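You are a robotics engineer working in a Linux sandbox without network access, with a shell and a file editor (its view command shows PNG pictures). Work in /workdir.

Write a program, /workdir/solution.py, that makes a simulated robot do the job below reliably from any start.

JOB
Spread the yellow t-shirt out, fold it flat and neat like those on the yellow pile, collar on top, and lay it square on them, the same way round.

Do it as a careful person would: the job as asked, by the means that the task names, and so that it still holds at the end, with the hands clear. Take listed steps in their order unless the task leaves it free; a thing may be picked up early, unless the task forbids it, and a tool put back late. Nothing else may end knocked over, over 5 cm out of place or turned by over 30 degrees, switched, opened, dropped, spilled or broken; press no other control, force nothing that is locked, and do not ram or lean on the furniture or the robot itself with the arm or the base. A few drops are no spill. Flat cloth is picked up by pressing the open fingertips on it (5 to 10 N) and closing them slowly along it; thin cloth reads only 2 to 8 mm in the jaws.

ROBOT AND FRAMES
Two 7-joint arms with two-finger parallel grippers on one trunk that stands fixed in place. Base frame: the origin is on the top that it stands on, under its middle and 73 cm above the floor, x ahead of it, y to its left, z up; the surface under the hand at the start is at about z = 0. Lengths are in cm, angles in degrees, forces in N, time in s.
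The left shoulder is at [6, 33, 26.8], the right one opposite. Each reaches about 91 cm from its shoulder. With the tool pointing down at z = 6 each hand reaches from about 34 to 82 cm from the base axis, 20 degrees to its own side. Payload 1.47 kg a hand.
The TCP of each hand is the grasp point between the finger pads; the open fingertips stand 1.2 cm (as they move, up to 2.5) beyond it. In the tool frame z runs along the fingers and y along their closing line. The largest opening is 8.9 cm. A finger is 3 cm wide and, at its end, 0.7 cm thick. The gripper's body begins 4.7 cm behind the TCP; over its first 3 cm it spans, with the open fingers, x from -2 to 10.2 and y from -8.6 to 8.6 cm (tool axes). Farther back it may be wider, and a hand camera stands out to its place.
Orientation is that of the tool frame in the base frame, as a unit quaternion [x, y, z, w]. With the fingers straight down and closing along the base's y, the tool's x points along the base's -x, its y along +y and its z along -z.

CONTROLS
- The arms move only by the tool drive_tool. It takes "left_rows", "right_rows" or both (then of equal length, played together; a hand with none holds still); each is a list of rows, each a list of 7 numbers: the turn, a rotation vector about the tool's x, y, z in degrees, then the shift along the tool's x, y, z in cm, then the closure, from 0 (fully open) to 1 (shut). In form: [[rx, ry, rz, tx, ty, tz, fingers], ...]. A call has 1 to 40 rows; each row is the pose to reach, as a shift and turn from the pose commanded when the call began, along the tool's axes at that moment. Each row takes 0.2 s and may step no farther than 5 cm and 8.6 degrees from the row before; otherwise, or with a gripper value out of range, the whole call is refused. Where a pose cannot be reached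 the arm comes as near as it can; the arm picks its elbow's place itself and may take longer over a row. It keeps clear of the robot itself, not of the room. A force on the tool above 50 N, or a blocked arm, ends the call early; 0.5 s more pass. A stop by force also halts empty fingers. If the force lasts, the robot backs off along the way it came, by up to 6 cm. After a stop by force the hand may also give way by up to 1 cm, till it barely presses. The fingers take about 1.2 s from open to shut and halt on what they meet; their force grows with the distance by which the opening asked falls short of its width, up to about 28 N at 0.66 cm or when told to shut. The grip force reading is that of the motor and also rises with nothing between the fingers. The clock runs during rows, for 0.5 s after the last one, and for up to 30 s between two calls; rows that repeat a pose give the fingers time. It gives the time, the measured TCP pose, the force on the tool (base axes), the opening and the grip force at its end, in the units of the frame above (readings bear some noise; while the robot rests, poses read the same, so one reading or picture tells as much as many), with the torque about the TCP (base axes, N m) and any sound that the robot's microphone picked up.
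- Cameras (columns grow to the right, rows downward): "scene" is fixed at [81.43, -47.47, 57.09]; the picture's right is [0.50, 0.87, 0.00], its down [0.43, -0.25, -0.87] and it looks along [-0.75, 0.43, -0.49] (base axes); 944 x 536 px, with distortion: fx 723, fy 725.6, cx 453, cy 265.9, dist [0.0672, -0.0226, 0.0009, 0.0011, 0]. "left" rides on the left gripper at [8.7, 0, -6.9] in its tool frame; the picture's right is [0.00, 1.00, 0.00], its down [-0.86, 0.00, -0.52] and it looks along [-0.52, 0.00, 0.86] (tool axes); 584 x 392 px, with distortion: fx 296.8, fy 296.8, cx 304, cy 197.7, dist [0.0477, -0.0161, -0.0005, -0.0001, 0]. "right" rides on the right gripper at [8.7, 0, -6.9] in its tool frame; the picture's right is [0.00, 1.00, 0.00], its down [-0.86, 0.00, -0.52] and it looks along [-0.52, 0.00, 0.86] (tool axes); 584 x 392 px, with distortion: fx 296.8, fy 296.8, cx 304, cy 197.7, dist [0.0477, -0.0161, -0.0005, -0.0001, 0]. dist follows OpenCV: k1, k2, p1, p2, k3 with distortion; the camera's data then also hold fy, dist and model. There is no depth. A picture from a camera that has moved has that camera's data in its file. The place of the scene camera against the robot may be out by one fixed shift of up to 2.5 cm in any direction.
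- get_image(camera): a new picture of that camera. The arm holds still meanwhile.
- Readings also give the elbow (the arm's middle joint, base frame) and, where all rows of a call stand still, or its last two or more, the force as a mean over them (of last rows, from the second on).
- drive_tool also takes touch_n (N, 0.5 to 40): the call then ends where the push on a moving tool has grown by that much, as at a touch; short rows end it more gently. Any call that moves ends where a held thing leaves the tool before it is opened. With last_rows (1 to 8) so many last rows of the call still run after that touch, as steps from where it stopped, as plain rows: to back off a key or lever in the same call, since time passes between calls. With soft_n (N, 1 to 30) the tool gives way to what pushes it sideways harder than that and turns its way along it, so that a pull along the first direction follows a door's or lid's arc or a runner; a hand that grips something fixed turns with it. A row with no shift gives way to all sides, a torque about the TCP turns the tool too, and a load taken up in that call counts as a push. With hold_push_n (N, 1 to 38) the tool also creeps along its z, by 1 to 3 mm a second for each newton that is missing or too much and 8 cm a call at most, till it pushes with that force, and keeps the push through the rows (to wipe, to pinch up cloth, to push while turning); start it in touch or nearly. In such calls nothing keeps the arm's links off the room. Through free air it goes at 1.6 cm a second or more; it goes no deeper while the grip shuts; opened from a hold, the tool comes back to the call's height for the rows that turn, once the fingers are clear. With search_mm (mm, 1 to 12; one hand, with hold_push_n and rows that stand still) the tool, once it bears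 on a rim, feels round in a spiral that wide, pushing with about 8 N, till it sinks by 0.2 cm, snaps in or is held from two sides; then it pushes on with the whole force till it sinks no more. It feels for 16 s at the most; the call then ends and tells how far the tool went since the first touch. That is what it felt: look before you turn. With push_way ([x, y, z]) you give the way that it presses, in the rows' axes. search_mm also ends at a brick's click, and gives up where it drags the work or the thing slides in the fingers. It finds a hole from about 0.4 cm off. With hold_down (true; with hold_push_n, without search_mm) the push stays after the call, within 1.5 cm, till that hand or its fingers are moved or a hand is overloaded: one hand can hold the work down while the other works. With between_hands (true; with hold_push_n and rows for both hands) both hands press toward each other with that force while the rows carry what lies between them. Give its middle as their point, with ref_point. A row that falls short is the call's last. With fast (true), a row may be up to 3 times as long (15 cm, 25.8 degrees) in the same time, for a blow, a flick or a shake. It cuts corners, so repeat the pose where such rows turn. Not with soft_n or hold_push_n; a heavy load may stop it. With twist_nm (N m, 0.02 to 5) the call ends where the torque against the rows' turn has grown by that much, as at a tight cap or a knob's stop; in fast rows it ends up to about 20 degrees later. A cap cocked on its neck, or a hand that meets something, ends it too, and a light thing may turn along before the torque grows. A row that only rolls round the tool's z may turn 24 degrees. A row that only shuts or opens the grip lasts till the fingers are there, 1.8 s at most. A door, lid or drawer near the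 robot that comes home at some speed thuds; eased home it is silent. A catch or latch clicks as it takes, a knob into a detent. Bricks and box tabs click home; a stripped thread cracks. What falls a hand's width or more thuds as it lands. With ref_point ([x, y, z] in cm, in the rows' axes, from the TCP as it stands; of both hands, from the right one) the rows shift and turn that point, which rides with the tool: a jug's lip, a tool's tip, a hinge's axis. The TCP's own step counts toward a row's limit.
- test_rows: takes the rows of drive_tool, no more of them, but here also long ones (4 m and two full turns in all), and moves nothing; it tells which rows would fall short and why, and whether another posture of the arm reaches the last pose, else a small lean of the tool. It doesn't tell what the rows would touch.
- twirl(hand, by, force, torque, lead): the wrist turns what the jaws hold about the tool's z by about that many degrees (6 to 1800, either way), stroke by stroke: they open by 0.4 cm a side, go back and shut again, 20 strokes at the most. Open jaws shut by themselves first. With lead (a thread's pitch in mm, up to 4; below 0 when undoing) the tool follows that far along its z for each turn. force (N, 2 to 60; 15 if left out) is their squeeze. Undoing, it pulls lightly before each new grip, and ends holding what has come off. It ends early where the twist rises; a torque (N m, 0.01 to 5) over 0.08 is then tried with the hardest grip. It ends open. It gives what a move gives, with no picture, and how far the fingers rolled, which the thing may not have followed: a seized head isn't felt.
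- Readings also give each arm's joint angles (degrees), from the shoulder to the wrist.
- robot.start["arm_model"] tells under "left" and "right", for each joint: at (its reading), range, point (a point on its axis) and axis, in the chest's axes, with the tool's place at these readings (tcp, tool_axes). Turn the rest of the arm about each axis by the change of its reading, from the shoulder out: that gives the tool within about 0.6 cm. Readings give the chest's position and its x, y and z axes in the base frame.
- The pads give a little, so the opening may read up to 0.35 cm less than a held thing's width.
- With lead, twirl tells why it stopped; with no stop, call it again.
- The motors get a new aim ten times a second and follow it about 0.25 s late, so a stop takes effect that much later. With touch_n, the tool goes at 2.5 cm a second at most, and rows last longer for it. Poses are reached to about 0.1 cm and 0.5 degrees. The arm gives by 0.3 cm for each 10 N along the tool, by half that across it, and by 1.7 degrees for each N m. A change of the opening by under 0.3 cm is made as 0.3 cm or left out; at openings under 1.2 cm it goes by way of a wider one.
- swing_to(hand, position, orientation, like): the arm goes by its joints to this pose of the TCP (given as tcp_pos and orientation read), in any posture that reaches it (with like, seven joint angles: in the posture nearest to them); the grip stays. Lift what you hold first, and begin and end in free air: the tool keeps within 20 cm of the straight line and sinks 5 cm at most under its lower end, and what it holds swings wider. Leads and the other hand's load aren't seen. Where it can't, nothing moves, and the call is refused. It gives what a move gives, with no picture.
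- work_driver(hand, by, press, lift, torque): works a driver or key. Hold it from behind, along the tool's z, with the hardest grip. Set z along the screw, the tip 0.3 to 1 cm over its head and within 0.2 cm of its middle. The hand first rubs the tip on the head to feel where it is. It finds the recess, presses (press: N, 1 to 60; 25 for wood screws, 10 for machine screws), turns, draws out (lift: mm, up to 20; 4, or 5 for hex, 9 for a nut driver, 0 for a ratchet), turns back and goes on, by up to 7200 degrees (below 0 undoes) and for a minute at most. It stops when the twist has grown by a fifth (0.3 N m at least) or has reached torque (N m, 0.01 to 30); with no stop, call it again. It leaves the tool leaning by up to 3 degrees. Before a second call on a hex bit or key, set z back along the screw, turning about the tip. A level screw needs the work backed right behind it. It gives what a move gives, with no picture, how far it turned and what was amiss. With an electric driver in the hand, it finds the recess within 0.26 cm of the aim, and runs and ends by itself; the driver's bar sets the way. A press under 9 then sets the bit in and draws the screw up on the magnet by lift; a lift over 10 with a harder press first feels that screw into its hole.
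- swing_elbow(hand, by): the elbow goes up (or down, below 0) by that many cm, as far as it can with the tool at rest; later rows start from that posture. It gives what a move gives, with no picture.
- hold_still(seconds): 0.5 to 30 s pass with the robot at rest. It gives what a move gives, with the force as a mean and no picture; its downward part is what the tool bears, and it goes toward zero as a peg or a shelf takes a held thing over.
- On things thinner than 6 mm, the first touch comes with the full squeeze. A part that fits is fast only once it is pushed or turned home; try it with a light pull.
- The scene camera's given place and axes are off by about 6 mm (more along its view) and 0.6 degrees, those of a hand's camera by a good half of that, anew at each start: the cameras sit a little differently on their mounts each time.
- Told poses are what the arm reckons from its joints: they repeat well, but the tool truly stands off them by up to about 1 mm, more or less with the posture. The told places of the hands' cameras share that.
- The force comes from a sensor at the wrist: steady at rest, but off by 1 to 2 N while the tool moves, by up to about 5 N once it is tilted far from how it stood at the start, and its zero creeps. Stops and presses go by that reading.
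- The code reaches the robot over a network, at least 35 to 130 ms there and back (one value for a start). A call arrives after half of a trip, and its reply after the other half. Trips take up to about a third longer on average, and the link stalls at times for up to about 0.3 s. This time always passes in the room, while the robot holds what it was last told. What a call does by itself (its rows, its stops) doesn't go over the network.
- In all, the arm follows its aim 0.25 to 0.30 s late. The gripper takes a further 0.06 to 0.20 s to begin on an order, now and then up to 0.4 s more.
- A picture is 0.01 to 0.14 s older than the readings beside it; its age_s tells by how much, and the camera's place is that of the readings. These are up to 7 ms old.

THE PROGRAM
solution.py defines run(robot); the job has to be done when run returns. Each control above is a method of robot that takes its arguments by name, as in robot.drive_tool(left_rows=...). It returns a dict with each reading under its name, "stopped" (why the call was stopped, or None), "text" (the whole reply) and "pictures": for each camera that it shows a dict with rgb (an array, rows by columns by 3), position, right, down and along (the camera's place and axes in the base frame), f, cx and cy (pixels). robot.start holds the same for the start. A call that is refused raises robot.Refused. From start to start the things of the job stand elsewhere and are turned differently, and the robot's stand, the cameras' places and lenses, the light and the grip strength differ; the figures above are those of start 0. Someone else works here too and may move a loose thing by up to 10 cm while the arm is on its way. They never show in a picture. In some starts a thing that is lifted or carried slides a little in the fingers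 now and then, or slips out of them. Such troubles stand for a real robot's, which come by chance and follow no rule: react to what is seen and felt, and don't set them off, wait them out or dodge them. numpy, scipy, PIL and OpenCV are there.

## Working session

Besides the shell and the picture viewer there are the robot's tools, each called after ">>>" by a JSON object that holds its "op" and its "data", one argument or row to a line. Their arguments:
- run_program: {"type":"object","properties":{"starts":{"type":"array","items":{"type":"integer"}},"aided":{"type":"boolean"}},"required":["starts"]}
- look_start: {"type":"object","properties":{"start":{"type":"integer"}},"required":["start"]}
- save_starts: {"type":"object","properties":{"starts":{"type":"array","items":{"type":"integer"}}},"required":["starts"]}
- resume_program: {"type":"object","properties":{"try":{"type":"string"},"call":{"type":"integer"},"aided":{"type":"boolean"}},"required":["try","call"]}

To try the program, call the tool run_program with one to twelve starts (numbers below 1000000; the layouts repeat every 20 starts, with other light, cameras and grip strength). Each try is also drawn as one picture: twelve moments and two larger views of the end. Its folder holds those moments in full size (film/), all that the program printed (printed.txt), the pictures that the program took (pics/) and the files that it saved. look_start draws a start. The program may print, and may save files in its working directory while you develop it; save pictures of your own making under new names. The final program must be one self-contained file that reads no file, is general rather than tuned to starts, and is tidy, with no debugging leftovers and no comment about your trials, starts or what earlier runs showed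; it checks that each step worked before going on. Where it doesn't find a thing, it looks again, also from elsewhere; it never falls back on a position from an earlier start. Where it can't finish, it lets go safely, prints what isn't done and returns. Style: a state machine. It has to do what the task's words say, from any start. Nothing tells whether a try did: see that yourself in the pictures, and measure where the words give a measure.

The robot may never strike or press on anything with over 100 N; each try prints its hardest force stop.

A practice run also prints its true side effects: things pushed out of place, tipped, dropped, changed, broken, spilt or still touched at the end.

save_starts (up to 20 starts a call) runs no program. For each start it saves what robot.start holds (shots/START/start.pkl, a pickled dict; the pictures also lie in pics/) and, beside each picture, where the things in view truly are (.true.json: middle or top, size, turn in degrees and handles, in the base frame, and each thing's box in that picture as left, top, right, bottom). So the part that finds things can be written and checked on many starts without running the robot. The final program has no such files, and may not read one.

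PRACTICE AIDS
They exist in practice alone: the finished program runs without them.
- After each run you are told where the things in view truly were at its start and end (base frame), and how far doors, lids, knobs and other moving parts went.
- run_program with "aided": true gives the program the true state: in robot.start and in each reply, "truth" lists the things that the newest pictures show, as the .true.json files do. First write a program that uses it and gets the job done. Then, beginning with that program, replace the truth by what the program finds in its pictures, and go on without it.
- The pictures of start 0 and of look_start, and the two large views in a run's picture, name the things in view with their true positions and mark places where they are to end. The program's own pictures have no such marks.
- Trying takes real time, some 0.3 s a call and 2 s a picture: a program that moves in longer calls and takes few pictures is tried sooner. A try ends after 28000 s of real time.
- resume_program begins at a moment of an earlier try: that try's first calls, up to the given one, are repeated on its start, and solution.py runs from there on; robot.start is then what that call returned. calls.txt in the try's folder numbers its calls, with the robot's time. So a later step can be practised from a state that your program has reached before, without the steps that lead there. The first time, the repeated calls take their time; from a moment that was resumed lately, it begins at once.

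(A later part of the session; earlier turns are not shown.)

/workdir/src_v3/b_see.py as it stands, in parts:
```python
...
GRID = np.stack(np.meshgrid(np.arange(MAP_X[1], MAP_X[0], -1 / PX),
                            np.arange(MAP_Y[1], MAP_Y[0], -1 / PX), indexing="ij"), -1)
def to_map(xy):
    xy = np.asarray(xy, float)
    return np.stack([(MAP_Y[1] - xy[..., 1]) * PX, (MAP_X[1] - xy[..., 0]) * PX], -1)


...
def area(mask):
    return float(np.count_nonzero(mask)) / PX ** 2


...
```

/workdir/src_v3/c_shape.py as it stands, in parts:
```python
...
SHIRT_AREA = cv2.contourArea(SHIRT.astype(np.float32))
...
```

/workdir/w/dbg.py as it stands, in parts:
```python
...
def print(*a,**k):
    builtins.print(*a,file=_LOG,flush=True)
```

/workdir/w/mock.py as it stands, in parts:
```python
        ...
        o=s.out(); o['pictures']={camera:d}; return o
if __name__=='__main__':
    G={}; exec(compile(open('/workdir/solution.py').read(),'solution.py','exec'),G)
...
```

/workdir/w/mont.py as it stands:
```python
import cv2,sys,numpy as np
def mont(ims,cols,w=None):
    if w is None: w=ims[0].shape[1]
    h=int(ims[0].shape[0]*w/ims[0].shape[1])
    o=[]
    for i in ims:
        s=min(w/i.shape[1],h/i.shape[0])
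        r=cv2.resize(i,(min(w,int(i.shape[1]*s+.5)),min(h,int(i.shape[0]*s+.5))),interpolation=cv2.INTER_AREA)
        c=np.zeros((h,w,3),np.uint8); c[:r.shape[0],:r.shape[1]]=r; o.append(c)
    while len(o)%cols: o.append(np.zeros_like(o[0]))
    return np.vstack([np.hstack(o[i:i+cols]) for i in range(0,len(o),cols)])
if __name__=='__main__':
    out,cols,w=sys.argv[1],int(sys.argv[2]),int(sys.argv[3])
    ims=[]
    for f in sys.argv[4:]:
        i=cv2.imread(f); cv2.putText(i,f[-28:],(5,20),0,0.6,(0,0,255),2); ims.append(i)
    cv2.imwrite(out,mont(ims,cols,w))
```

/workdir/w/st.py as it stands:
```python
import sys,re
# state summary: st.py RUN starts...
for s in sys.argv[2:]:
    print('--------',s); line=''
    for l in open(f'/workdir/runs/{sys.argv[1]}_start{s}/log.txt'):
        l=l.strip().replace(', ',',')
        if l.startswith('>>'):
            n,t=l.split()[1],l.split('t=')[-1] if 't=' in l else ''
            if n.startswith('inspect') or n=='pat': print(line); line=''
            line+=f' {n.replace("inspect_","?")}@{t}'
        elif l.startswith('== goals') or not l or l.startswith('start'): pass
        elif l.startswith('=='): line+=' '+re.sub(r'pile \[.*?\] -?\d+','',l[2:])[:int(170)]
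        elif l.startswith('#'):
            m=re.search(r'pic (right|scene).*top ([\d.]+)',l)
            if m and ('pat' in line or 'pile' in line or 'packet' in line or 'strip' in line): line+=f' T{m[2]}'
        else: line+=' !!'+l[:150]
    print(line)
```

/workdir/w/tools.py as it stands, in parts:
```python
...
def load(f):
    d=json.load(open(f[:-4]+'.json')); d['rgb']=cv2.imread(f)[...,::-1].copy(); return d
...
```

```bash
cd /workdir; cat w/dbg.py; echo ----; cat w/tools.py; echo ----; cat w/ds.py; echo ----; cat w/pe.py; echo; echo ---; cat w/sh.py; echo ---; cat w/chk.py; echo ---; cat w/dry.py
```

```text
import time
T0=time.time()
class Spy:
    def __init__(s,r):
        s.r=r; s.start=r.start; s.Refused=r.Refused; s.truth=r.start.get('truth'); s.n=0
    def __getattr__(s,name):
        f=getattr(s.r,name)
        def g(**kw):
            L=f(**kw); s.n+=1
            if name=='get_image':
                t=''
                if L.get('truth'):
                    s.truth=L['truth']
                    for x in L['truth']:
                        if x['name']=='yellow t-shirt': t=f"own {x['own_corners']} neck {x['neck']} open {x['lies_open']} top {x['top_z']}"
                print(f"  #{s.n} pic {kw['camera']} {t}",flush=True)
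            elif name!='test_rows':
                n=len(kw.get('left_rows') or kw.get('right_rows') or [])
                notes=[l for l in L['text'].split('\n') if not l.startswith(('clock','left_','right_','chest','left joints','right joints'))]
                print(f"  #{s.n} {name[:5]}{n} t={L['clock']} R={time.time()-T0:.0f}",*[f"|{h[0]} {L[h+'_tcp_pos']} F{L[h+'_ft_force']} w{L[h+'_grip_width']} q={np.round(L[h+'_joint angles']).astype(int).tolist()} e={np.round(L[h+'_elbow']).astype(int).tolist()}" for h in HANDS],*notes,flush=True)
            return L
        return g
import builtins
_LOG=open('log.txt','w')
def print(*a,**k):
    builtins.print(*a,file=_LOG,flush=True)
----
import json,glob,sys,pickle,os
import numpy as np, cv2
sys.path.insert(0,'/workdir/w')
from mont import mont
np.set_printoptions(precision=1,suppress=True,linewidth=200)
for f in sorted(glob.glob('/workdir/src/[a-y]_*.py')): exec(compile(open(f).read(),f,'exec'))
def load(f):
    d=json.load(open(f[:-4]+'.json')); d['rgb']=cv2.imread(f)[...,::-1].copy(); return d
def ortho(c,x0=5,x1=75,y0=-50,y1=45,z=0.3,s=10,grid=True):
    X,Y=np.meshgrid(x1-np.arange(int((x1-x0)*s))/s,y1-np.arange(int((y1-y0)*s))/s,indexing='ij')
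    uv=c.project(np.stack([X,Y,X*0+z],-1)).astype(np.float32)
    im=cv2.remap(c.rgb[...,::-1],uv[...,0],uv[...,1],cv2.INTER_CUBIC)
    if grid:
        for x in range(-20,100,10):
            for y in range(-80,80,10):
                p=(int((y1-y)*s),int((x1-x)*s)); cv2.drawMarker(im,p,(0,0,0),cv2.MARKER_CROSS,6)
            cv2.putText(im,str(x),(2,int((x1-x)*s)+4),0,.4,(0,0,255),1)
        for y in range(-80,80,10): cv2.putText(im,str(y),(int((y1-y)*s)-10,12),0,.4,(0,0,255),1)
    return im
def edge(im,m,col):
    c,_=cv2.findContours(m.astype(np.uint8),cv2.RETR_LIST,cv2.CHAIN_APPROX_NONE); cv2.drawContours(im,c,-1,col,1)
def classes(M):
    c=np.zeros(GRID.shape[:2]+(3,),np.uint8); c[M.seen]=90
    for m,col in ((M.bare,(120,60,0)),(M.yellow,(0,200,200)),(M.rainbow,(0,0,255))): c[m]=col
    return c
----
from rp import *
out=[]; run=sys.argv[1]
for s in sys.argv[3:]:
    J=job_for(s); T=J.table; i=-1
    for st,v,n,l in surveys(run,s):
        i+=1
        if st!='inspect_spread': continue
        try: T.see(v)
        except Trouble: continue
        m=re.search(r'own (\[\[.*\]\]) neck (\[.*?\]) open ([\d.]+)',l)
        if T.shirt is None or not m: continue
        out.append(dict(run=run,s=s,i=i,mask=np.packbits(T.shirt),truth=np.array(eval(m[1])+[eval(m[2])]),open=float(m[3]),up=T.map.print_on(T.shirt) is not None,img=cv2.imencode('.jpg',v[1].onto(v[1].rgb,.3)[...,::-1])[1]))
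pickle.dump(out,open(f'ds_{run}_{sys.argv[2]}.pkl','wb'))
----
from tools import *
# end state on the pile: top view of the last survey (pile outline of the first look in red) + crop of the last scene picture
run=sys.argv[1]; ims=[]
for s in sys.argv[2:]:
    d=f'/workdir/runs/{run}_start{s}'
    fs=[f for f in sorted(glob.glob(d+'/pics/*_left.png')) if load(f)["position"][2]>56]
    T=Table([(6,33),(6,-33),(0,0)]); T.see([View(load(fs[0])),View(load(fs[0].replace(os.path.basename(fs[0])[:3]+'_','%03d_'%(int(os.path.basename(fs[0])[:3])+1)).replace('left','right')))])
    c=T.pile.origin
    im=ortho(View(load(fs[-1])),c[0]-18,c[0]+18,c[1]-18,c[1]+18,5.5,12,False)
    P=T.pile.at(PACKET); pts=np.c_[(c[1]+18-P[:,1])*12,(c[0]+18-P[:,0])*12].astype(np.int32); cv2.polylines(im,[pts],True,(0,0,255),1)
    cv2.putText(im,s,(5,20),0,.7,(0,0,255),2); ims.append(im)
    sc=cv2.imread(sorted(glob.glob(d+'/film/*.png'))[-1]); p=load(d+'/pics/000_scene.png')
    v=np.array([p['right'],p['down'],p['along']])@(np.r_[c,4]-p['position']); u=v[:2]/v[2]*p['f']+[p['cx'],p['cy']]; u*=sc.shape[1]/p['rgb'].shape[1]
    r=int(110*sc.shape[1]/944); sc=cv2.getRectSubPix(sc,(2*r,2*r),tuple(map(float,u)))
    ims.append(cv2.resize(sc,(432,432),interpolation=cv2.INTER_CUBIC))
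cv2.imwrite('/workdir/w/m.png',mont(ims,int(os.environ.get('C',4)),int(os.environ.get('W',400))))

---
import sys,re
# short log: sh.py RUN_startN [from] [to]
a=int(sys.argv[2]) if len(sys.argv)>2 else 0; b=int(sys.argv[3]) if len(sys.argv)>3 else 9999; n=0
for l in open(f'/workdir/runs/{sys.argv[1]}/log.txt'):
    m=re.match(r'  #(\d+)',l)
    if m: n=int(m[1])
    if not a<=n<=b or 'pic left' in l and 'own' not in l: continue
    l=re.sub(r' R=\d+| e=\[[^]]*\]|np.float32|array','',l).replace(', ',',')
    l=re.sub(r'(-?\d+\.\d)\d',r'\1',l) if 0 else l
    l=re.sub(r'\|(.) \[(.*?)\] F\[(.*?)\]',lambda m:'|'+m[1]+' '+','.join('%.0f'%float(v) for v in m[2].split(',')[:2])+',%.1f'%float(m[2].split(',')[2])+' F'+','.join('%.0f'%float(v) for v in m[3].split(',')),l)
    print(re.sub(r'stops so far: \d+,the hardest at \d+ N','',l.strip())[:230])
---
import sys,re,glob,numpy as np
# large forces and notes in the logs of a run
for d in sorted(glob.glob(f'/workdir/runs/{sys.argv[1]}_start*')):
    st=''
    for l in open(d+'/log.txt'):
        if l.startswith('>>'): st=l.split()[1]
        F=[eval(x) for x in re.findall(r' F(\[.*?\])',l)]
        if F:
            note=re.sub(r'stops so far: \d+, the hardest at \d+ N','',re.split(r' e=\[.*?\]',l)[-1]).strip()
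            if 'as much as was asked' in note or 'push' in note: note=''
            if max(np.linalg.norm(f) for f in F)>float(sys.argv[2]) or note: print(d.split('start')[1],st,l.split()[0],[round(float(np.linalg.norm(f))) for f in F],re.sub(r'approached as far as the arm can: |\(the readings.*','',note)[:110])
---
def VARS(s): return {}
UP=10.
def _dry(robot):
    J=Job(robot); H=J.hands; T=J.table
    J.look(); print('pile',T.pile.origin,T.pile.angle)
    now0,play0,post0,sp0=Arms.now,Arms.play,Chain.posture,Hands.survey_pose
    Hands.check_hold=lambda s,h=None:None
    Hands.press=lambda s,d,f=0:s.go({h:changed(p,z=p[2]+UP) for h,p in d.items()})
    Hands.shut=lambda s,sw:s.go({h:changed(s.now(h),width=0) for h in sw})
    Hands.width=lambda s,h:max(.6,s.state[h+'_grip_width'])
    go0=Hands.go
    def lift(p): return p if np.isscalar(p) else changed(p,z=max(p[2],UP))
    Arms.play=lambda s,rows,**o:play0(s,{h:[lift(p) for p in r] for h,r in rows.items()},**{k:v for k,v in o.items() if k!='hold_push_n'})
    def fake(poly,fr):
        m=paint(fr.at(poly)); T.shirt=m; J.shape=Fit(m,poly,fr.angle+np.arange(-6,7,6))
    def step(f):
        try: f()
        except Trouble as e: print('TROUBLE',e)
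    def surv(): print('>> survey'); H.travel({h:H.survey_pose(h) for h in HANDS})
    step(J.draw_out)
    def ft(hand,end):
        H.travel({hand:H.overlook(hand,end+[-17,44*SIDE[hand]],48)})
        tail=end+[-6,46*SIDE[hand]]; return paint(np.array([end,tail,(end+tail)/2+[8,0]])),tail
    J.find_tail=ft
    step(J.trail_out); step(J.lay_diagonal); surv()
    fake(SHIRT,Frame((45,-6),17)); step(J.take_edge); step(J.lay_out); surv()
    T.map.print_on=lambda m:1
    fake(SHIRT,J.work_place()); step(J.take_edge); step(J.lay_out); surv()
    fake(SHIRT,J.work_place()); step(J.fold_sides); surv()
    fake(STRIP,J.work_place()); step(J.turn_strip); surv()
    fake(STRIP,J.strip_place()); step(J.fold_in_half); surv()
    s=J.strip_place(); fake(PACKET,Frame(s.at([-11,0]),s.angle+180)); step(J.stack); surv(); J.rest()
_run=_dry
```

```bash
cd /workdir; python3 w/st.py 023 0 1 3 4 7 8 9 11 12 14 15 17 | cut -c1-260
```

```text
-------- 0

 ?spread@0  area 0.21  !!tips [([39.0,-15.0],0.26),([20.0,-16.0],0.35),([29.0,-31.0],0.37),([39.0,-27.0],0.39),([20.0,-24.0],0.39),([28.0,-8.0],0.42)] draw_out@6 trail_out@24 trail_out@47 lay_diagonal@68
 ?spread@86  area 0.69  !!tips [([65.0,-33.0],0.27),([68.0,13.0],0.3),([32.0,-18.0],0.33),([42.0,-21.0],0.34),([39.0,4.0],0.36),([47.0,10.0],0.37)] take_tips@91 lay_out@112
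 ?spread@127  area 0.72  !!tips [([32.0,-27.0],0.25),([58.0,-21.0],0.29),([18.0,2.0],0.31),([60.0,4.0],0.33),([19.0,-4.0],0.42),([59.0,-15.0],0.45)] take_tips@129 lay_out@147
 ?spread@163  area 0.72  !!tips [([31.0,-29.0],0.25),([20.0,0.0],0.26),([56.0,-25.0],0.32),([60.0,4.0],0.34),([33.0,8.0],0.44),([58.0,-20.0],0.45)] take_tips@166 draw_out@166 trail_out@191 trail_out@219 lay_diagonal@238
 ?spread@254  area 0.56  !!tips [([63.0,-33.0],0.29),([39.0,-9.0],0.33),([68.0,17.0],0.35),([58.0,18.0],0.38),([49.0,10.0],0.42)] take_tips@257 lay_out@281
 ?spread@295  area 0.87  !!fit [43.4 -5.9] 97 share 0.48 up True flaw [0.2,1.5] foldable True take_edge@297 lay_out@318
 ?spread@332  area 1.01  !!fit [45.1 -8.3] 97 share 0.89 up False flaw [0.4,0.1] foldable True fold_sides@334
 ?strip@369 T2.2  fit [45.  -8.5] 98 share 0.99 excess [0.0,0.0,0.0,0.0] lack [0.0,0.0,0.0] w [18.8 18.6 18.4 18.2]  turn_strip@372
 ?strip@389 T2.1  fit [40.7 -5.2] 172 share 0.97 excess [0.0,0.0,0.0,0.0] lack [0.0,0.0,0.0] w [18.9 18.3 18.6 18.6]  fold_in_half@396
 ?packet@422 T4.6  fit [51.1 -6.8] -6 share 0.75 excess [2.375,0.8125,0.0,0.0] lack [0.0,0.0,0.0] w [19.1 19.6 19.5]  stack@426
 ?pile@460 T8.9  fit [30.5 25.8] 13 share 0.74 excess [0.25,0.0,0.0,0.0] lack [0.0,0.0,0.0] w [19.2 19.7 19.1] 
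 pat@ T8.9 T8.9 T7.3 T7.3 T7.3 T7.3 T7.4 T7.3 T7.2 T7.2 T7.2 T7.2 !!Done: the folded t-shirt lies on the pile.
-------- 1

 ?spread@0  area 0.2  !!tips [([40.0,-6.0],0.26),([23.0,-10.0],0.29),([34.0,-22.0],0.34),([33.0,0.0],0.36),([28.0,-1.0],0.36),([43.0,-17.0],0.38)] draw_out@5 trail_out@23 trail_out@49 lay_diagonal@70
 ?spread@87  area 0.64  !!tips [([62.0,-28.0],0.21),([61.0,22.0],0.29),([40.0,-18.0],0.35),([35.0,5.0],0.36),([60.0,15.0],0.38),([31.0,-17.0],0.38)] take_tips@92 lay_out@112
 ?spread@127  area 0.75  !!fit [ 35.7 -12.5] -179 share 0.36 up False flaw [1.7,1.9] foldable False take_edge@129 !!Setback: a move was cut short: out of reach recover@150
 ?spread@152  area 0.75  !!fit [ 34.6 -12.1] -173 share 0.35 up False flaw [1.5,1.9] foldable False take_edge@160 lay_out@185
 ?spread@202  area 0.68  !!tips [([29.0,-34.0],0.28),([58.0,4.0],0.31),([15.0,-8.0],0.32),([54.0,-23.0],0.33),([54.0,0.0],0.41),([26.0,1.0],0.42)] take_tips@207 lay_out@228
 ?spread@244  area 0.74  !!fit [ 42.3 -13.6] 106 share 0.4 up True flaw [2.4,3.4] foldable True take_edge@247 lay_out@270
 ?spread@285  area 0.9  !!fit [ 41.3 -15.2] 98 share 0.51 up False flaw [1.4,2.1] foldable True take_edge@289 lay_out@310
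 ?spread@326  area 0.92  !!fit [ 40.9 -14.5] 95 share 0.59 up False flaw [1.4,1.3] foldable True fold_sides@330
 ?strip@370 T3.1  fit [ 44.4 -13.2] 90 share 0.92 excess [0.0,0.0,0.0,0.0] lack [0.75,0.0,0.0] w [17.6 18.1 18.9 17.9]  turn_strip@372
 ?strip@392 T3.1  fit [39.8 -5.6] 173 share 0.87 excess [0.0,0.0,0.0,0.0] lack [2.125,0.0,0.0] w [18.3 18.1 19.5 18.6]  fold_in_half@400
 ?packet@426 T4.5  fit [56.  -7.7] -2 share 0.62 excess [15.75,4.125,0.0,0.0] lack [0.125,0.0,0.0] w [19.6 19.1 19.1]  stack@431 !!Setback: a move was cut short: stopped in row 2 (right hand): the force on the tool passed its limit at 56 N (the readings are fr
 ?spread@452  area 0.29  !!tips [([67.0,-45.0],0.05),([67.0,-33.0],0.05),([67.0,-38.0],0.06),([67.0,3.0],0.08),([67.0,-20.0],0.1),([67.0,-28.0],0.13)] draw_out@457 trail_out@471 trail_out@495 lay_diagonal@513
 ?spread@529  area 0.54  !!tips [([56.0,-28.0],0.21),([60.0,22.0],0.33),([36.0,-11.0],0.36),([48.0,18.0],0.39),([60.0,-25.0],0.42),([40.0,8.0],0.43)] take_tips@532 lay_out@551
 ?spread@566  area 0.8  !!fit [38.7 -5.4] -172 share 0.48 up True flaw [0.2,2.3] foldable False take_edge@572 lay_out@591
 ?spread@607  area 0.92  !!fit [35.5 -8.3] 110 share 0.67 up False flaw [0.9,0.4] foldable True take_edge@610 lay_out@631
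 ?spread@648  area 0.99  !!fit [42.2 -9.1] 101 share 0.91 up False flaw [0.3,0.2] foldable True fold_sides@654 give_up@690 !!Not done: the t-shirt is not folded.
-------- 3

 ?spread@0  area 0.21  !!tips [([39.0,-8.0],0.27),([29.0,-24.0],0.34),([39.0,-20.0],0.37),([21.0,-9.0],0.37),([20.0,-16.0],0.39),([24.0,-21.0],0.41)] draw_out@6 trail_out@23 trail_out@47 lay_diagonal@66
 ?spread@83  area 0.6  !!tips [([63.0,17.0],0.27),([51.0,-28.0],0.31),([66.0,-26.0],0.32),([35.0,3.0],0.33),([40.0,-5.0],0.36),([53.0,16.0],0.37)] take_tips@85 lay_out@104
 ?spread@118  area 0.81  !!fit [ 40.5 -11.8] 97 share 0.53 up False flaw [0.7,0.4] foldable True take_edge@122 lay_out@145
 ?spread@159  area 0.9  !!fit [ 42.8 -15.3] 102 share 0.67 up False flaw [0.5,1.5] foldable True take_edge@165 lay_out@188
 ?spread@203  area 0.95  !!fit [ 42.6 -14.2] 102 share 0.76 up False flaw [0.4,1.1] foldable True take_edge@208 lay_out@231
 ?spread@245  area 0.96  !!fit [ 42.2 -13.6] 103 share 0.87 up False flaw [0.4,0.9] foldable True fold_sides@250
 ?strip@290 T3.3  fit [ 41.9 -13.7] 102 share 0.9 excess [0.0,0.0,0.0,0.0] lack [0.0625,0.0,0.0] w [17.  17.3 17.6 17.2]  turn_strip@294
 ?strip@311 T3.3  fit [40.7 -5.8] 172 share 0.88 excess [0.0,0.0,0.0,0.0] lack [0.6875,0.0,0.0] w [17.  17.6 18.  17.5]  fold_in_half@321
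 ?packet@345 T4.0  fit [51.  -7.4] -7 share 0.93 excess [0.375,0.0,0.0,0.0] lack [0.0,0.0,0.0] w [17.8 18.1 17.8]  stack@350
 ?pile@384 T8.4  fit [28.5 19.2] -1 share 0.82 excess [0.25,0.0,0.0,0.0] lack [0.0,0.0,0.0] w [19.1 18.9 18.6] 
 pat@ T8.4 T8.4 T8.3 T8.1 T7.7 T7.7 T7.7 T7.7 T7.6 T7.6 T7.6 T7.6 !!Done: the folded t-shirt lies on the pile.
-------- 4

 ?spread@0  area 0.22  !!tips [([35.0,-6.0],0.26),([28.0,-24.0],0.35),([17.0,-10.0],0.37),([37.0,-20.0],0.39),([18.0,-18.0],0.39),([23.0,-2.0],0.42)] draw_out@5 trail_out@23 trail_out@48 lay_diagonal@68
 ?spread@84  area 0.7  !!tips [([52.0,12.0],0.26),([51.0,-39.0],0.32),([55.0,4.0],0.33),([39.0,6.0],0.35),([24.0,-22.0],0.35),([31.0,0.0],0.37)] take_tips@90 lay_out@108
 ?spread@123  area 0.77  !!fit [ 35.2 -11.6] -173 share 0.45 up False flaw [0.4,2.3] foldable False take_edge@128 !!Setback: a move was cut short: stopped in row 3 (left hand): the force on the tool passed its limit at 50 N (the readings are from after the sto
 ?spread@147  area 0.78  !!fit [ 35.2 -11.6] -173 share 0.46 up False flaw [0.4,2.1] foldable False take_edge@154 lay_out@177
 ?spread@194  area 0.78  !!fit [ 34.9 -15.7] 117 share 0.47 up True flaw [2.0,1.8] foldable True take_edge@198 lay_out@218
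 ?spread@234  area 0.97  !!fit [ 38.6 -12.5] 104 share 0.89 up False flaw [0.3,1.0] foldable True fold_sides@236
 ?strip@272 T3.0  fit [ 37.9 -13.1] 104 share 0.92 excess [0.1875,0.0,0.0,0.0] lack [0.0,0.0,0.0] w [17.4 17.6 18.  17.5]  turn_strip@274
 ?strip@292 T2.9  fit [38.4 -5.1] 180 share 0.94 excess [0.25,0.0,0.0,0.0] lack [0.0,0.0,0.0] w [17.4 17.7 18.1 17.7]  fold_in_half@301
 ?packet@326 T3.6  fit [51.2 -5.3] 1 share 0.89 excess [0.0,0.0,0.0,0.0] lack [0.0,0.0,0.0] w [18.2 18.2 17.7]  stack@331
 ?pile@362 T7.6  fit [20.8 19.1] 3 share 0.67 excess [43.8125,28.6875,16.375,9.5625] lack [0.0,0.0,0.0] w [22.5 21.9 18.3] 
 pat@ T7.6 T7.6 !!pat trouble a move was cut short: out of reach !!Not done: the t-shirt does not lie square on the pile.
-------- 7

 ?spread@0  area 0.2  !!tips [([45.0,-13.0],0.27),([27.0,-17.0],0.36),([38.0,-30.0],0.38),([47.0,-26.0],0.38),([29.0,-24.0],0.4),([35.0,-8.0],0.42)] draw_out@5 trail_out@26 trail_out@54 lay_diagonal@76
 ?spread@94  area 0.65  !!tips [([64.0,23.0],0.26),([66.0,-27.0],0.31),([44.0,-18.0],0.35),([64.0,15.0],0.36),([34.0,-17.0],0.36),([37.0,5.0],0.36)] take_tips@98 lay_out@120
 ?spread@136  area 0.73  !!fit [41.7 -3.2] -116 share 0.36 up False flaw [2.5,4.8] foldable False take_edge@138 lay_out@158
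 ?spread@174  area 0.7  !!tips [([65.0,-21.0],0.32),([60.0,-14.0],0.32),([20.0,2.0],0.33),([26.0,-24.0],0.38),([53.0,0.0],0.4),([45.0,6.0],0.41)] take_tips@181 lay_out@205
 ?spread@220  area 0.85  !!fit [ 40.  -11.5] 9 share 0.61 up True flaw [0.6,2.8] foldable False take_edge@223 lay_out@248
 ?spread@265  area 0.97  !!fit [43.3 -8.6] 96 share 0.87 up True flaw [0.6,0.6] foldable True take_edge@273 lay_out@296
 ?spread@311  area 0.98  !!fit [42.4 -8.7] 98 share 0.93 up False flaw [0.4,0.4] foldable True fold_sides@314
 ?strip@356 T2.4  fit [41.7 -9.2] 98 share 0.89 excess [0.3125,0.0,0.0,0.0] lack [0.0,0.0,0.0] w [17.3 17.6 17.5 17. ]  turn_strip@358
 ?strip@375 T2.4  fit [40.  -4.7] 172 share 0.95 excess [0.125,0.0,0.0,0.0] lack [0.0,0.0,0.0] w [17.5 17.6 17.9 17.3]  fold_in_half@382
 ?packet@408 T3.8  fit [50.2 -6.4] -6 share 0.91 excess [0.375,0.0,0.0,0.0] lack [0.0,0.0,0.0] w [17.8 17.7 16.9]  stack@412
 ?pile@445 T8.1  fit [28.7 26.2] 8 share 0.95 excess [0.125,0.0,0.0,0.0] lack [0.0,0.0,0.0] w [17.8 17.8 18.3] 
 pat@ T8.1 T8.1 T7.4 T7.4 T7.4 T7.4 T7.4 T7.4 T7.3 T7.3 T7.3 T7.3 !!Done: the folded t-shirt lies on the pile.
-------- 8

 ?spread@0  area 0.21  !!tips [([42.0,-12.0],0.27),([44.0,-24.0],0.37),([34.0,-29.0],0.38),([24.0,-15.0],0.39),([24.0,-22.0],0.41),([32.0,-6.0],0.42)] draw_out@5 trail_out@25 trail_out@52 lay_diagonal@74
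 ?spread@91  area 0.75  !!fit [55.2 -9.3] 139 share 0.6 up False flaw [0.3,5.4] foldable False take_edge@95 lay_out@116
 ?spread@130  area 0.95  !!fit [ 41.6 -16.2] 99 share 0.79 up False flaw [0.1,1.0] foldable True take_edge@132 lay_out@150
 ?spread@165  area 0.96  !!fit [ 41.2 -15.8] 100 share 0.82 up False flaw [0.1,0.9] foldable True fold_sides@168
 ?strip@204 T2.8  fit [ 40.9 -16.2] 100 share 0.82 excess [0.0,0.0,0.0,0.0] lack [2.4375,0.0,0.0] w [17.5 17.7 17.9 15.4]  turn_strip@208
 ?strip@227 T2.4  fit [ 43.9 -10.9] 169 share 0.86 excess [0.0,0.0,0.0,0.0] lack [4.625,0.0,0.0] w [17.8 17.8 19.1 18.3]  fold_in_half@234
 ?packet@258 T5.4  fit [ 57.  -13.3] -19 share 0.75 excess [1.1875,0.3125,0.0,0.0] lack [0.125,0.0,0.0] w [18.5 19.  18.5]  stack@263 !!Setback: a move was cut short: out of reach recover@274
 ?spread@275  area 0.26  !!tips [([50.0,-2.0],0.32),([45.0,-18.0],0.32),([65.0,-25.0],0.33),([68.0,-8.0],0.34),([67.0,-14.0],0.48)] draw_out@280 trail_out@294 trail_out@320 lay_diagonal@342
 ?spread@359  area 0.45  !!tips [([64.0,-32.0],0.27),([40.0,-7.0],0.3),([62.0,17.0],0.31),([51.0,-23.0],0.36),([53.0,6.0],0.44),([65.0,4.0],0.47)] take_tips@362 lay_out@386
 ?spread@402  area 0.62  !!tips [([16.0,-10.0],0.23),([28.0,-38.0],0.25),([62.0,-3.0],0.29),([54.0,-30.0],0.3),([59.0,-8.0],0.46),([20.0,-16.0],0.48)] take_tips@406 lay_out@433
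 ?spread@448  area 0.65  !!tips [([15.0,-10.0],0.23),([30.0,-38.0],0.27),([57.0,-34.0],0.3),([62.0,-6.0],0.33),([20.0,-16.0],0.42),([56.0,-21.0],0.47)] take_tips@453 draw_out@453 trail_out@477 lay_diagonal@498
 ?spread@515  area 0.69  !!tips [([66.0,-36.0],0.24),([65.0,18.0],0.29),([35.0,-22.0],0.34),([45.0,9.0],0.36),([45.0,-23.0],0.36),([66.0,9.0],0.37)] take_tips@517 lay_out@539
 ?spread@553  area 0.8  !!fit [ 35.8 -19.1] 176 share 0.45 up True flaw [1.6,1.6] foldable False take_edge@556 !!Setback: a move was cut short: stopped in row 3 (left hand): the force on the tool passed its limit at 50 N (the readings are from after the stop);
 ?spread@572  area 0.8  !!fit [ 35.8 -19.2] 176 share 0.45 up True flaw [1.6,1.6] foldable False take_edge@576 lay_out@596
 ?spread@613  area 0.99  !!fit [ 40.5 -17.5] 97 share 0.94 up False flaw [0.2,0.3] foldable True fold_sides@616
 ?strip@654 T2.5  fit [ 40.9 -18.3] 94 share 0.94 excess [0.125,0.0,0.0,0.0] lack [0.0,0.0,0.0] w [17.9 17.9 18.5 18.4]  turn_strip@658
 ?strip@676 T2.6  fit [41.9 -9.6] 172 share 0.95 excess [0.0,0.0,0.0,0.0] lack [0.0,0.0,0.0] w [18.3 18.  18.9 18.8]  give_up@683 !!Not done: the t-shirt is not folded.
-------- 9

 ?spread@0  area 0.21  !!tips [([44.0,-15.0],0.27),([26.0,-18.0],0.36),([46.0,-28.0],0.38),([36.0,-32.0],0.39),([27.0,-26.0],0.4),([38.0,-10.0],0.42)] draw_out@5 trail_out@23 trail_out@55 lay_diagonal@77
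 ?spread@94  area 0.68  !!tips [([62.0,22.0],0.26),([68.0,-29.0],0.28),([64.0,12.0],0.34),([35.0,-20.0],0.35),([38.0,3.0],0.36),([44.0,-20.0],0.36)] take_tips@99 lay_out@120
 ?spread@136  area 0.79  !!fit [ 38.5 -15.3] 180 share 0.39 up False flaw [1.5,1.8] foldable False take_edge@140 lay_out@163
 ?spread@179  area 0.95  !!fit [ 40.2 -14.4] 108 share 0.79 up True flaw [0.5,0.3] foldable True take_edge@182 lay_out@206
 ?spread@220  area 0.99  !!fit [ 43.8 -13.1] 105 share 0.8 up False flaw [0.2,0.6] foldable True fold_sides@225
 ?strip@264 T3.2  fit [ 43.  -14.1] 105 share 0.87 excess [2.0625,0.75,0.0,0.0] lack [1.5,0.0,0.0] w [18.  18.5 18.3 17.3]  turn_strip@266
 ?strip@285 T3.4  fit [39.3 -5.2] 171 share 0.83 excess [0.0,0.0,0.0,0.0] lack [6.1875,0.0,0.0] w [18.4 18.4 18.4 17.8]  fold_in_half@289
 ?packet@314 T4.6  fit [51.8 -7.3] -6 share 0.88 excess [0.25,0.0,0.0,0.0] lack [0.0,0.0,0.0] w [18.5 18.3 18. ]  stack@319
 ?pile@354 T7.9  fit [30.6 19.9] 2 share 0.84 excess [0.4375,0.0,0.0,0.0] lack [0.0,0.0,0.0] w [18.9 18.9 18.7] 
 pat@ T7.9 T7.9 T7.9 T7.9 T7.9 T7.9 T7.8 T7.8 T7.8 T7.8 T7.8 T7.8 !!Not done: the t-shirt does not lie square on the pile.
-------- 11

 ?spread@0  area 0.21  !!tips [([43.0,-10.0],0.28),([25.0,-14.0],0.36),([36.0,-28.0],0.36),([46.0,-23.0],0.38),([27.0,-22.0],0.41),([38.0,-5.0],0.42)] draw_out@6 trail_out@26 trail_out@50 lay_diagonal@69
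 ?spread@86  area 0.73  !!fit [55.7 -3.6] 142 share 0.58 up False flaw [0.4,5.6] foldable False take_edge@92 lay_out@121
 ?spread@135  area 0.95  !!fit [43.1 -8.9] 99 share 0.73 up False flaw [0.2,1.5] foldable True take_edge@137 lay_out@156
 ?spread@170  area 0.96  !!fit [43.1 -9.9] 97 share 0.74 up False flaw [0.3,1.3] foldable True take_edge@172 lay_out@190
 ?spread@205  area 0.96  !!fit [ 43.2 -10. ] 98 share 0.69 up False flaw [0.3,1.1] foldable True fold_sides@208
 ?strip@244 T4.3  fit [ 42.7 -10.2] 96 share 0.85 excess [0.0,0.0,0.0,0.0] lack [5.4375,0.75,0.0625] w [18.4 18.8 18.3 16.7]  turn_strip@247
 ?strip@264 T3.9  fit [40.7 -5. ] 171 share 0.85 excess [0.0,0.0,0.0,0.0] lack [8.4375,1.125,0.1875] w [18.2 18.8 19.1 15.6]  fold_in_half@271
 ?packet@295 T3.8  fit [51.1 -6.6] -15 share 0.71 excess [5.875,1.8125,0.25,0.0] lack [0.0,0.0,0.0] w [19.6 18.8 17.6]  stack@300
 ?pile@343 T8.9  fit [28.2 26.7] -14 share 0.8 excess [8.0625,2.0,0.0,0.0] lack [0.0,0.0,0.0] w [19.1 20.3 18.4] 
 pat@ T8.9 T8.9 T8.8 T8.8 T8.6 T8.3 T8.3 T8.3 T8.3 T8.3 T8.3 T8.3 !!Done: the folded t-shirt lies on the pile.
-------- 12

 ?spread@0  area 0.21  !!tips [([40.0,-6.0],0.28),([30.0,-22.0],0.33),([22.0,-8.0],0.36),([40.0,-18.0],0.38),([22.0,-14.0],0.4),([34.0,0.0],0.42)] draw_out@5 trail_out@25 trail_out@50 lay_diagonal@72 !!Setback: the left hand holds no cloth recover@79 trail_out
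 ?spread@136  area 0.68  !!tips [([62.0,23.0],0.27),([33.0,-16.0],0.32),([42.0,-18.0],0.34),([64.0,-28.0],0.36),([44.0,14.0],0.37),([63.0,13.0],0.38)] take_tips@141 lay_out@159
 ?spread@174  area 0.77  !!fit [ 37.4 -11.2] 173 share 0.31 up False flaw [2.0,1.5] foldable False take_edge@176 lay_out@204
 ?spread@220  area 0.68  !!tips [([18.0,-4.0],0.28),([62.0,4.0],0.31),([56.0,-20.0],0.31),([29.0,-28.0],0.32),([42.0,8.0],0.36),([28.0,6.0],0.45)] take_tips@223 lay_out@242
 ?spread@258  area 0.49  !!tips [([17.0,1.0],0.28),([56.0,-17.0],0.3),([32.0,-30.0],0.31),([35.0,8.0],0.37),([21.0,4.0],0.39),([31.0,-25.0],0.44)] take_tips@260 draw_out@260 trail_out@280 lay_diagonal@300
 ?spread@316  area 0.5  !!tips [([63.0,18.0],0.29),([67.0,-25.0],0.32),([51.0,-23.0],0.33),([59.0,-29.0],0.33),([39.0,-2.0],0.35),([53.0,15.0],0.36)] take_tips@318 lay_out@342
 ?spread@356  area 0.44  !!tips [([30.0,-30.0],0.24),([18.0,1.0],0.3),([48.0,-2.0],0.32),([55.0,-16.0],0.33),([27.0,6.0],0.36),([38.0,6.0],0.42)] take_tips@361 lay_out@380
 ?spread@396  area 0.75  !!fit [ 44.6 -10.6] 104 share 0.35 up True flaw [2.5,3.2] foldable True take_edge@399 lay_out@418
 ?spread@435  area 0.7  !!tips [([61.0,-24.0],0.31),([65.0,-6.0],0.32),([48.0,3.0],0.35),([23.0,-14.0],0.36),([19.0,-6.0],0.36),([38.0,3.0],0.39)] take_tips@437 draw_out@437 trail_out@464 lay_diagonal@488
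 ?spread@505  area 0.65  !!tips [([63.0,-28.0],0.27),([65.0,18.0],0.33),([33.0,-14.0],0.34),([45.0,16.0],0.37),([38.0,8.0],0.38),([42.0,-16.0],0.4)] take_tips@508 lay_out@528
 ?spread@544  area 0.77  !!fit [43.4 -5.5] 27 share 0.38 up False flaw [2.3,1.1] foldable False take_edge@550 lay_out@573
 ?spread@588  area 0.8  !!fit [40.9 -5.4] 175 share 0.49 up False flaw [0.1,2.6] foldable False take_edge@591 lay_out@616
 ?spread@631  area 0.96  !!fit [42.7 -8.4] 98 share 0.81 up False flaw [0.3,0.7] foldable True fold_sides@632
 ?strip@673 T3.3  fit [42.6 -8.6] 98 share 0.91 excess [0.0,0.0,0.0,0.0] lack [0.0,0.0,0.0] w [17.9 17.8 17.6 17. ]  turn_strip@674 give_up@693 !!Not done: the t-shirt is not folded.
-------- 14

 ?spread@0  area 0.21  !!tips [([39.0,2.0],0.28),([30.0,-13.0],0.34),([27.0,8.0],0.36),([34.0,8.0],0.37),([40.0,-9.0],0.38),([21.0,-5.0],0.39)] draw_out@4 trail_out@23 trail_out@46 lay_diagonal@70
 ?spread@88  area 0.7  !!tips [([66.0,22.0],0.26),([63.0,-26.0],0.35),([32.0,-14.0],0.35),([44.0,16.0],0.36),([41.0,-15.0],0.36),([36.0,7.0],0.38)] take_tips@93 lay_out@117
 ?spread@132  area 0.74  !!fit [39.9  6.3] -118 share 0.39 up False flaw [2.7,4.7] foldable False take_edge@134 lay_out@160
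 ?spread@179  area 0.89  !!fit [40.5  3.6] -62 share 0.66 up False flaw [3.0,0.7] foldable False take_edge@186 lay_out@207
 ?spread@224  area 0.83  !!fit [38.6 -2.2] 0 share 0.47 up True flaw [0.2,2.4] foldable False take_edge@226 lay_out@245
 ?spread@259  area 0.97  !!fit [40.4  0.3] 91 share 0.81 up True flaw [0.5,0.6] foldable True take_edge@265 lay_out@287
 ?spread@302  area 0.99  !!fit [41.2  1.2] 90 share 0.79 up False flaw [0.3,0.3] foldable True fold_sides@304
 ?strip@345 T3.0  fit [42.1  0.9] 86 share 0.98 excess [0.0,0.0,0.0,0.0] lack [0.0,0.0,0.0] w [18.7 18.7 18.2 17.7]  turn_strip@349
 ?strip@368 T3.0  fit [40.  -4.7] 172 share 0.99 excess [0.0,0.0,0.0,0.0] lack [0.0,0.0,0.0] w [18.5 19.1 18.8 18.1]  fold_in_half@375
 ?packet@398 T3.4  fit [50.2 -6.2] -7 share 0.82 excess [0.9375,0.0,0.0,0.0] lack [0.0,0.0,0.0] w [19.1 19.  18.3]  stack@403
 ?pile@438 T7.7  fit [31.5 37.6] -5 share 0.62 excess [30.125,14.4375,4.6875,1.25] lack [0.0,0.0,0.0] w [19.8 19.4 19.5] 
 pat@ T7.7 T7.7 T7.5 T7.5 T7.3 T7.3 T7.2 T7.2 T7.1 T7.1 T7.1 T7.1 !!Not done: the t-shirt does not lie square on the pile.
-------- 15

 ?spread@0  area 0.21  !!tips [([40.0,-4.0],0.27),([32.0,-21.0],0.34),([22.0,-6.0],0.37),([40.0,-18.0],0.38),([22.0,-13.0],0.39),([35.0,2.0],0.4)] draw_out@5 trail_out@26 trail_out@55 lay_diagonal@74
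 ?spread@92  area 0.67  !!tips [([65.0,23.0],0.28),([63.0,32.0],0.29),([66.0,-18.0],0.29),([36.0,-9.0],0.31),([38.0,14.0],0.35),([46.0,-9.0],0.38)] take_tips@96 lay_out@119
 ?spread@133  area 0.82  !!fit [40.3  3.2] 179 share 0.48 up False flaw [0.3,2.8] foldable False take_edge@137 lay_out@162
 ?spread@176  area 0.97  !!fit [44.  -2.1] 93 share 0.66 up False flaw [0.2,0.9] foldable True fold_sides@178
 ?strip@217 T3.1 !!Setback: the sides are not folded evenly  fit [44.6 -2. ] 95 share 0.72 excess [0.0,0.0,0.0,0.0] lack [15.25,2.5,0.375] w [18.2 18.  17.  13.6]  draw_out@219 trail_out@232 T9.3 trail_out@258 lay_diagonal@275
 ?spread@293  area 0.52  !!tips [([64.0,22.0],0.23),([64.0,-29.0],0.27),([40.0,3.0],0.34),([51.0,-20.0],0.37),([53.0,-27.0],0.39),([64.0,-14.0],0.46)] take_tips@296 lay_out@320
 ?spread@334  area 0.92  !!fit [42.4 -0.2] -56 share 0.59 up True flaw [0.9,0.6] foldable False take_edge@338 take_tips@338 lay_out@371
 ?spread@386  area 0.77  !!fit [37. -1.] -133 share 0.43 up False flaw [1.0,2.3] foldable False take_edge@387 lay_out@408
 ?spread@423  area 0.75  !!fit [38.8  4. ] 25 share 0.41 up True flaw [2.5,0.5] foldable False take_edge@425 lay_out@446
 ?spread@461  area 0.99  !!fit [43.3 -2.3] 96 share 0.83 up False flaw [0.1,1.4] foldable True take_edge@466 lay_out@482
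 ?spread@497  area 1.01  !!fit [43.4 -1.5] 94 share 0.8 up False flaw [0.1,1.4] foldable True fold_sides@499
 ?strip@535 T5.3 !!Setback: the sides are not folded evenly  fit [44.  -2.2] 98 share 0.74 excess [0.0,0.0,0.0,0.0] lack [17.125,1.75,0.125] w [18.1 17.8 15.6 13.8]  draw_out@538 trail_out@553 T8.9 lay_diagonal@575
 ?spread@593  area 0.5  !!tips [([64.0,-23.0],0.25),([61.0,27.0],0.32),([40.0,-8.0],0.33),([54.0,20.0],0.4),([65.0,13.0],0.43),([43.0,2.0],0.46)] take_tips@596 lay_out@619
 ?spread@635  area 0.72  !!fit [36.6  3.6] 110 share 0.4 up False flaw [1.9,1.9] foldable True take_edge@639 lay_out@659
 ?spread@676  area 0.82  !!fit [35.9  2.9] 108 share 0.43 up False flaw [1.8,1.5] foldable True take_edge@678 give_up@700 !!Not done: the t-shirt is not spread out.
-------- 17

 ?spread@0  area 0.21  !!tips [([41.0,-10.0],0.27),([23.0,-14.0],0.36),([34.0,-27.0],0.36),([43.0,-23.0],0.39),([24.0,-20.0],0.42),([35.0,-5.0],0.42)] draw_out@4 trail_out@22 trail_out@46 lay_diagonal@67
 ?spread@84  area 0.69  !!tips [([61.0,23.0],0.23),([63.0,-29.0],0.26),([62.0,14.0],0.31),([42.0,-19.0],0.36),([42.0,14.0],0.36),([33.0,-17.0],0.36)] take_tips@90 lay_out@111
 ?spread@126  area 0.8  !!fit [ 38.1 -12.5] 175 share 0.45 up False flaw [1.7,1.6] foldable False take_edge@128 lay_out@157
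 ?spread@174  area 0.7  !!tips [([59.0,4.0],0.3),([30.0,-32.0],0.31),([17.0,-6.0],0.31),([59.0,-19.0],0.32),([38.0,7.0],0.39),([45.0,5.0],0.41)] take_tips@176 lay_out@198
 ?spread@213  area 0.46  !!tips [([32.0,-32.0],0.27),([17.0,-2.0],0.27),([56.0,-14.0],0.32),([48.0,0.0],0.32),([38.0,5.0],0.37),([33.0,6.0],0.46)] take_tips@218 draw_out@218 trail_out@246 lay_diagonal@263
 ?spread@281  area 0.57  !!tips [([64.0,-31.0],0.31),([59.0,22.0],0.31),([38.0,5.0],0.33),([43.0,-17.0],0.36),([45.0,8.0],0.36),([50.0,-25.0],0.37)] take_tips@284 lay_out@307
 ?spread@323  area 0.82  !!fit [ 40.7 -12. ] -137 share 0.43 up False flaw [1.5,1.8] foldable False take_edge@325 lay_out@349
 ?spread@365  area 0.91  !!fit [ 39.4 -14.9] 95 share 0.6 up True flaw [2.0,1.4] foldable True take_edge@370 lay_out@390
 ?spread@406  area 0.99  !!fit [ 42.8 -10. ] 101 share 0.84 up False flaw [0.3,0.4] foldable True fold_sides@409
 ?strip@446 T3.3  fit [43.1 -9.7] 103 share 0.75 excess [1.4375,0.125,0.0,0.0] lack [1.625,0.0,0.0] w [17.8 18.1 17.2 15.6]  turn_strip@449
 ?strip@467 T3.4  fit [40.9 -6.5] 169 share 0.9 excess [0.0,0.0,0.0,0.0] lack [3.0,0.0,0.0] w [18.3 18.3 19.1 18.6]  fold_in_half@474
 ?packet@498 T5.5  fit [53.9 -8.9] -17 share 0.78 excess [0.0,0.0,0.0,0.0] lack [0.0,0.0,0.0] w [18.9 18.8 17.9]  stack@503
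 ?pile@536 T9.7  fit [29.4 25.2] -16 share 0.67 excess [21.0,10.0625,3.5625,0.0625] lack [0.0,0.0,0.0] w [19.9 18.6 18.6] 
 pat@ T9.7 T9.7 T9.6 T9.3 T8.2 T7.8 T7.8 T7.7 T7.5 T7.5 T7.5 T7.5 !!Not done: the t-shirt does not lie square on the pile.
```

```bash
cd /workdir/w; cat > v1.py <<'EOF'
from tools import *
D=pickle.load(open('ds_021_a.pkl','rb'))+pickle.load(open('ds_023_a.pkl','rb'))
for d in D: d['m']=np.unpackbits(d['mask'])[:GRID.shape[0]*GRID.shape[1]].reshape(GRID.shape[:2])>0; d['a']=area(d['m'])/SHIRT_AREA
def pic(d,extra=None):
    im=cv2.imdecode(d['img'],1)
    for i,c in enumerate(d['truth']):
        q=tuple(to_map(c[:2]).astype(int).tolist()); cv2.circle(im,q,2,(0,0,255),-1); cv2.putText(im,'HhSsN'[i],(q[0]+2,q[1]-2),0,.5,(0,0,160),2)
    if extra: extra(im)
    c=to_map(GRID[d['m']].mean(0)); im=cv2.getRectSubPix(im,(270,240),tuple(map(float,c)))
    cv2.putText(im,f"{d['run'][1:]}/{d['s']}.{d['i']} {d['a']:.2f}",(2,235),0,.45,(255,255,255),2); return im
if __name__=='__main__':
    print(len(D),sum(d['i']==1 for d in D))
    cv2.imwrite('m.png',mont([pic(d) for d in D if d['i']==1],6,300))
EOF
python3 v1.py
```

```text
216 24
```

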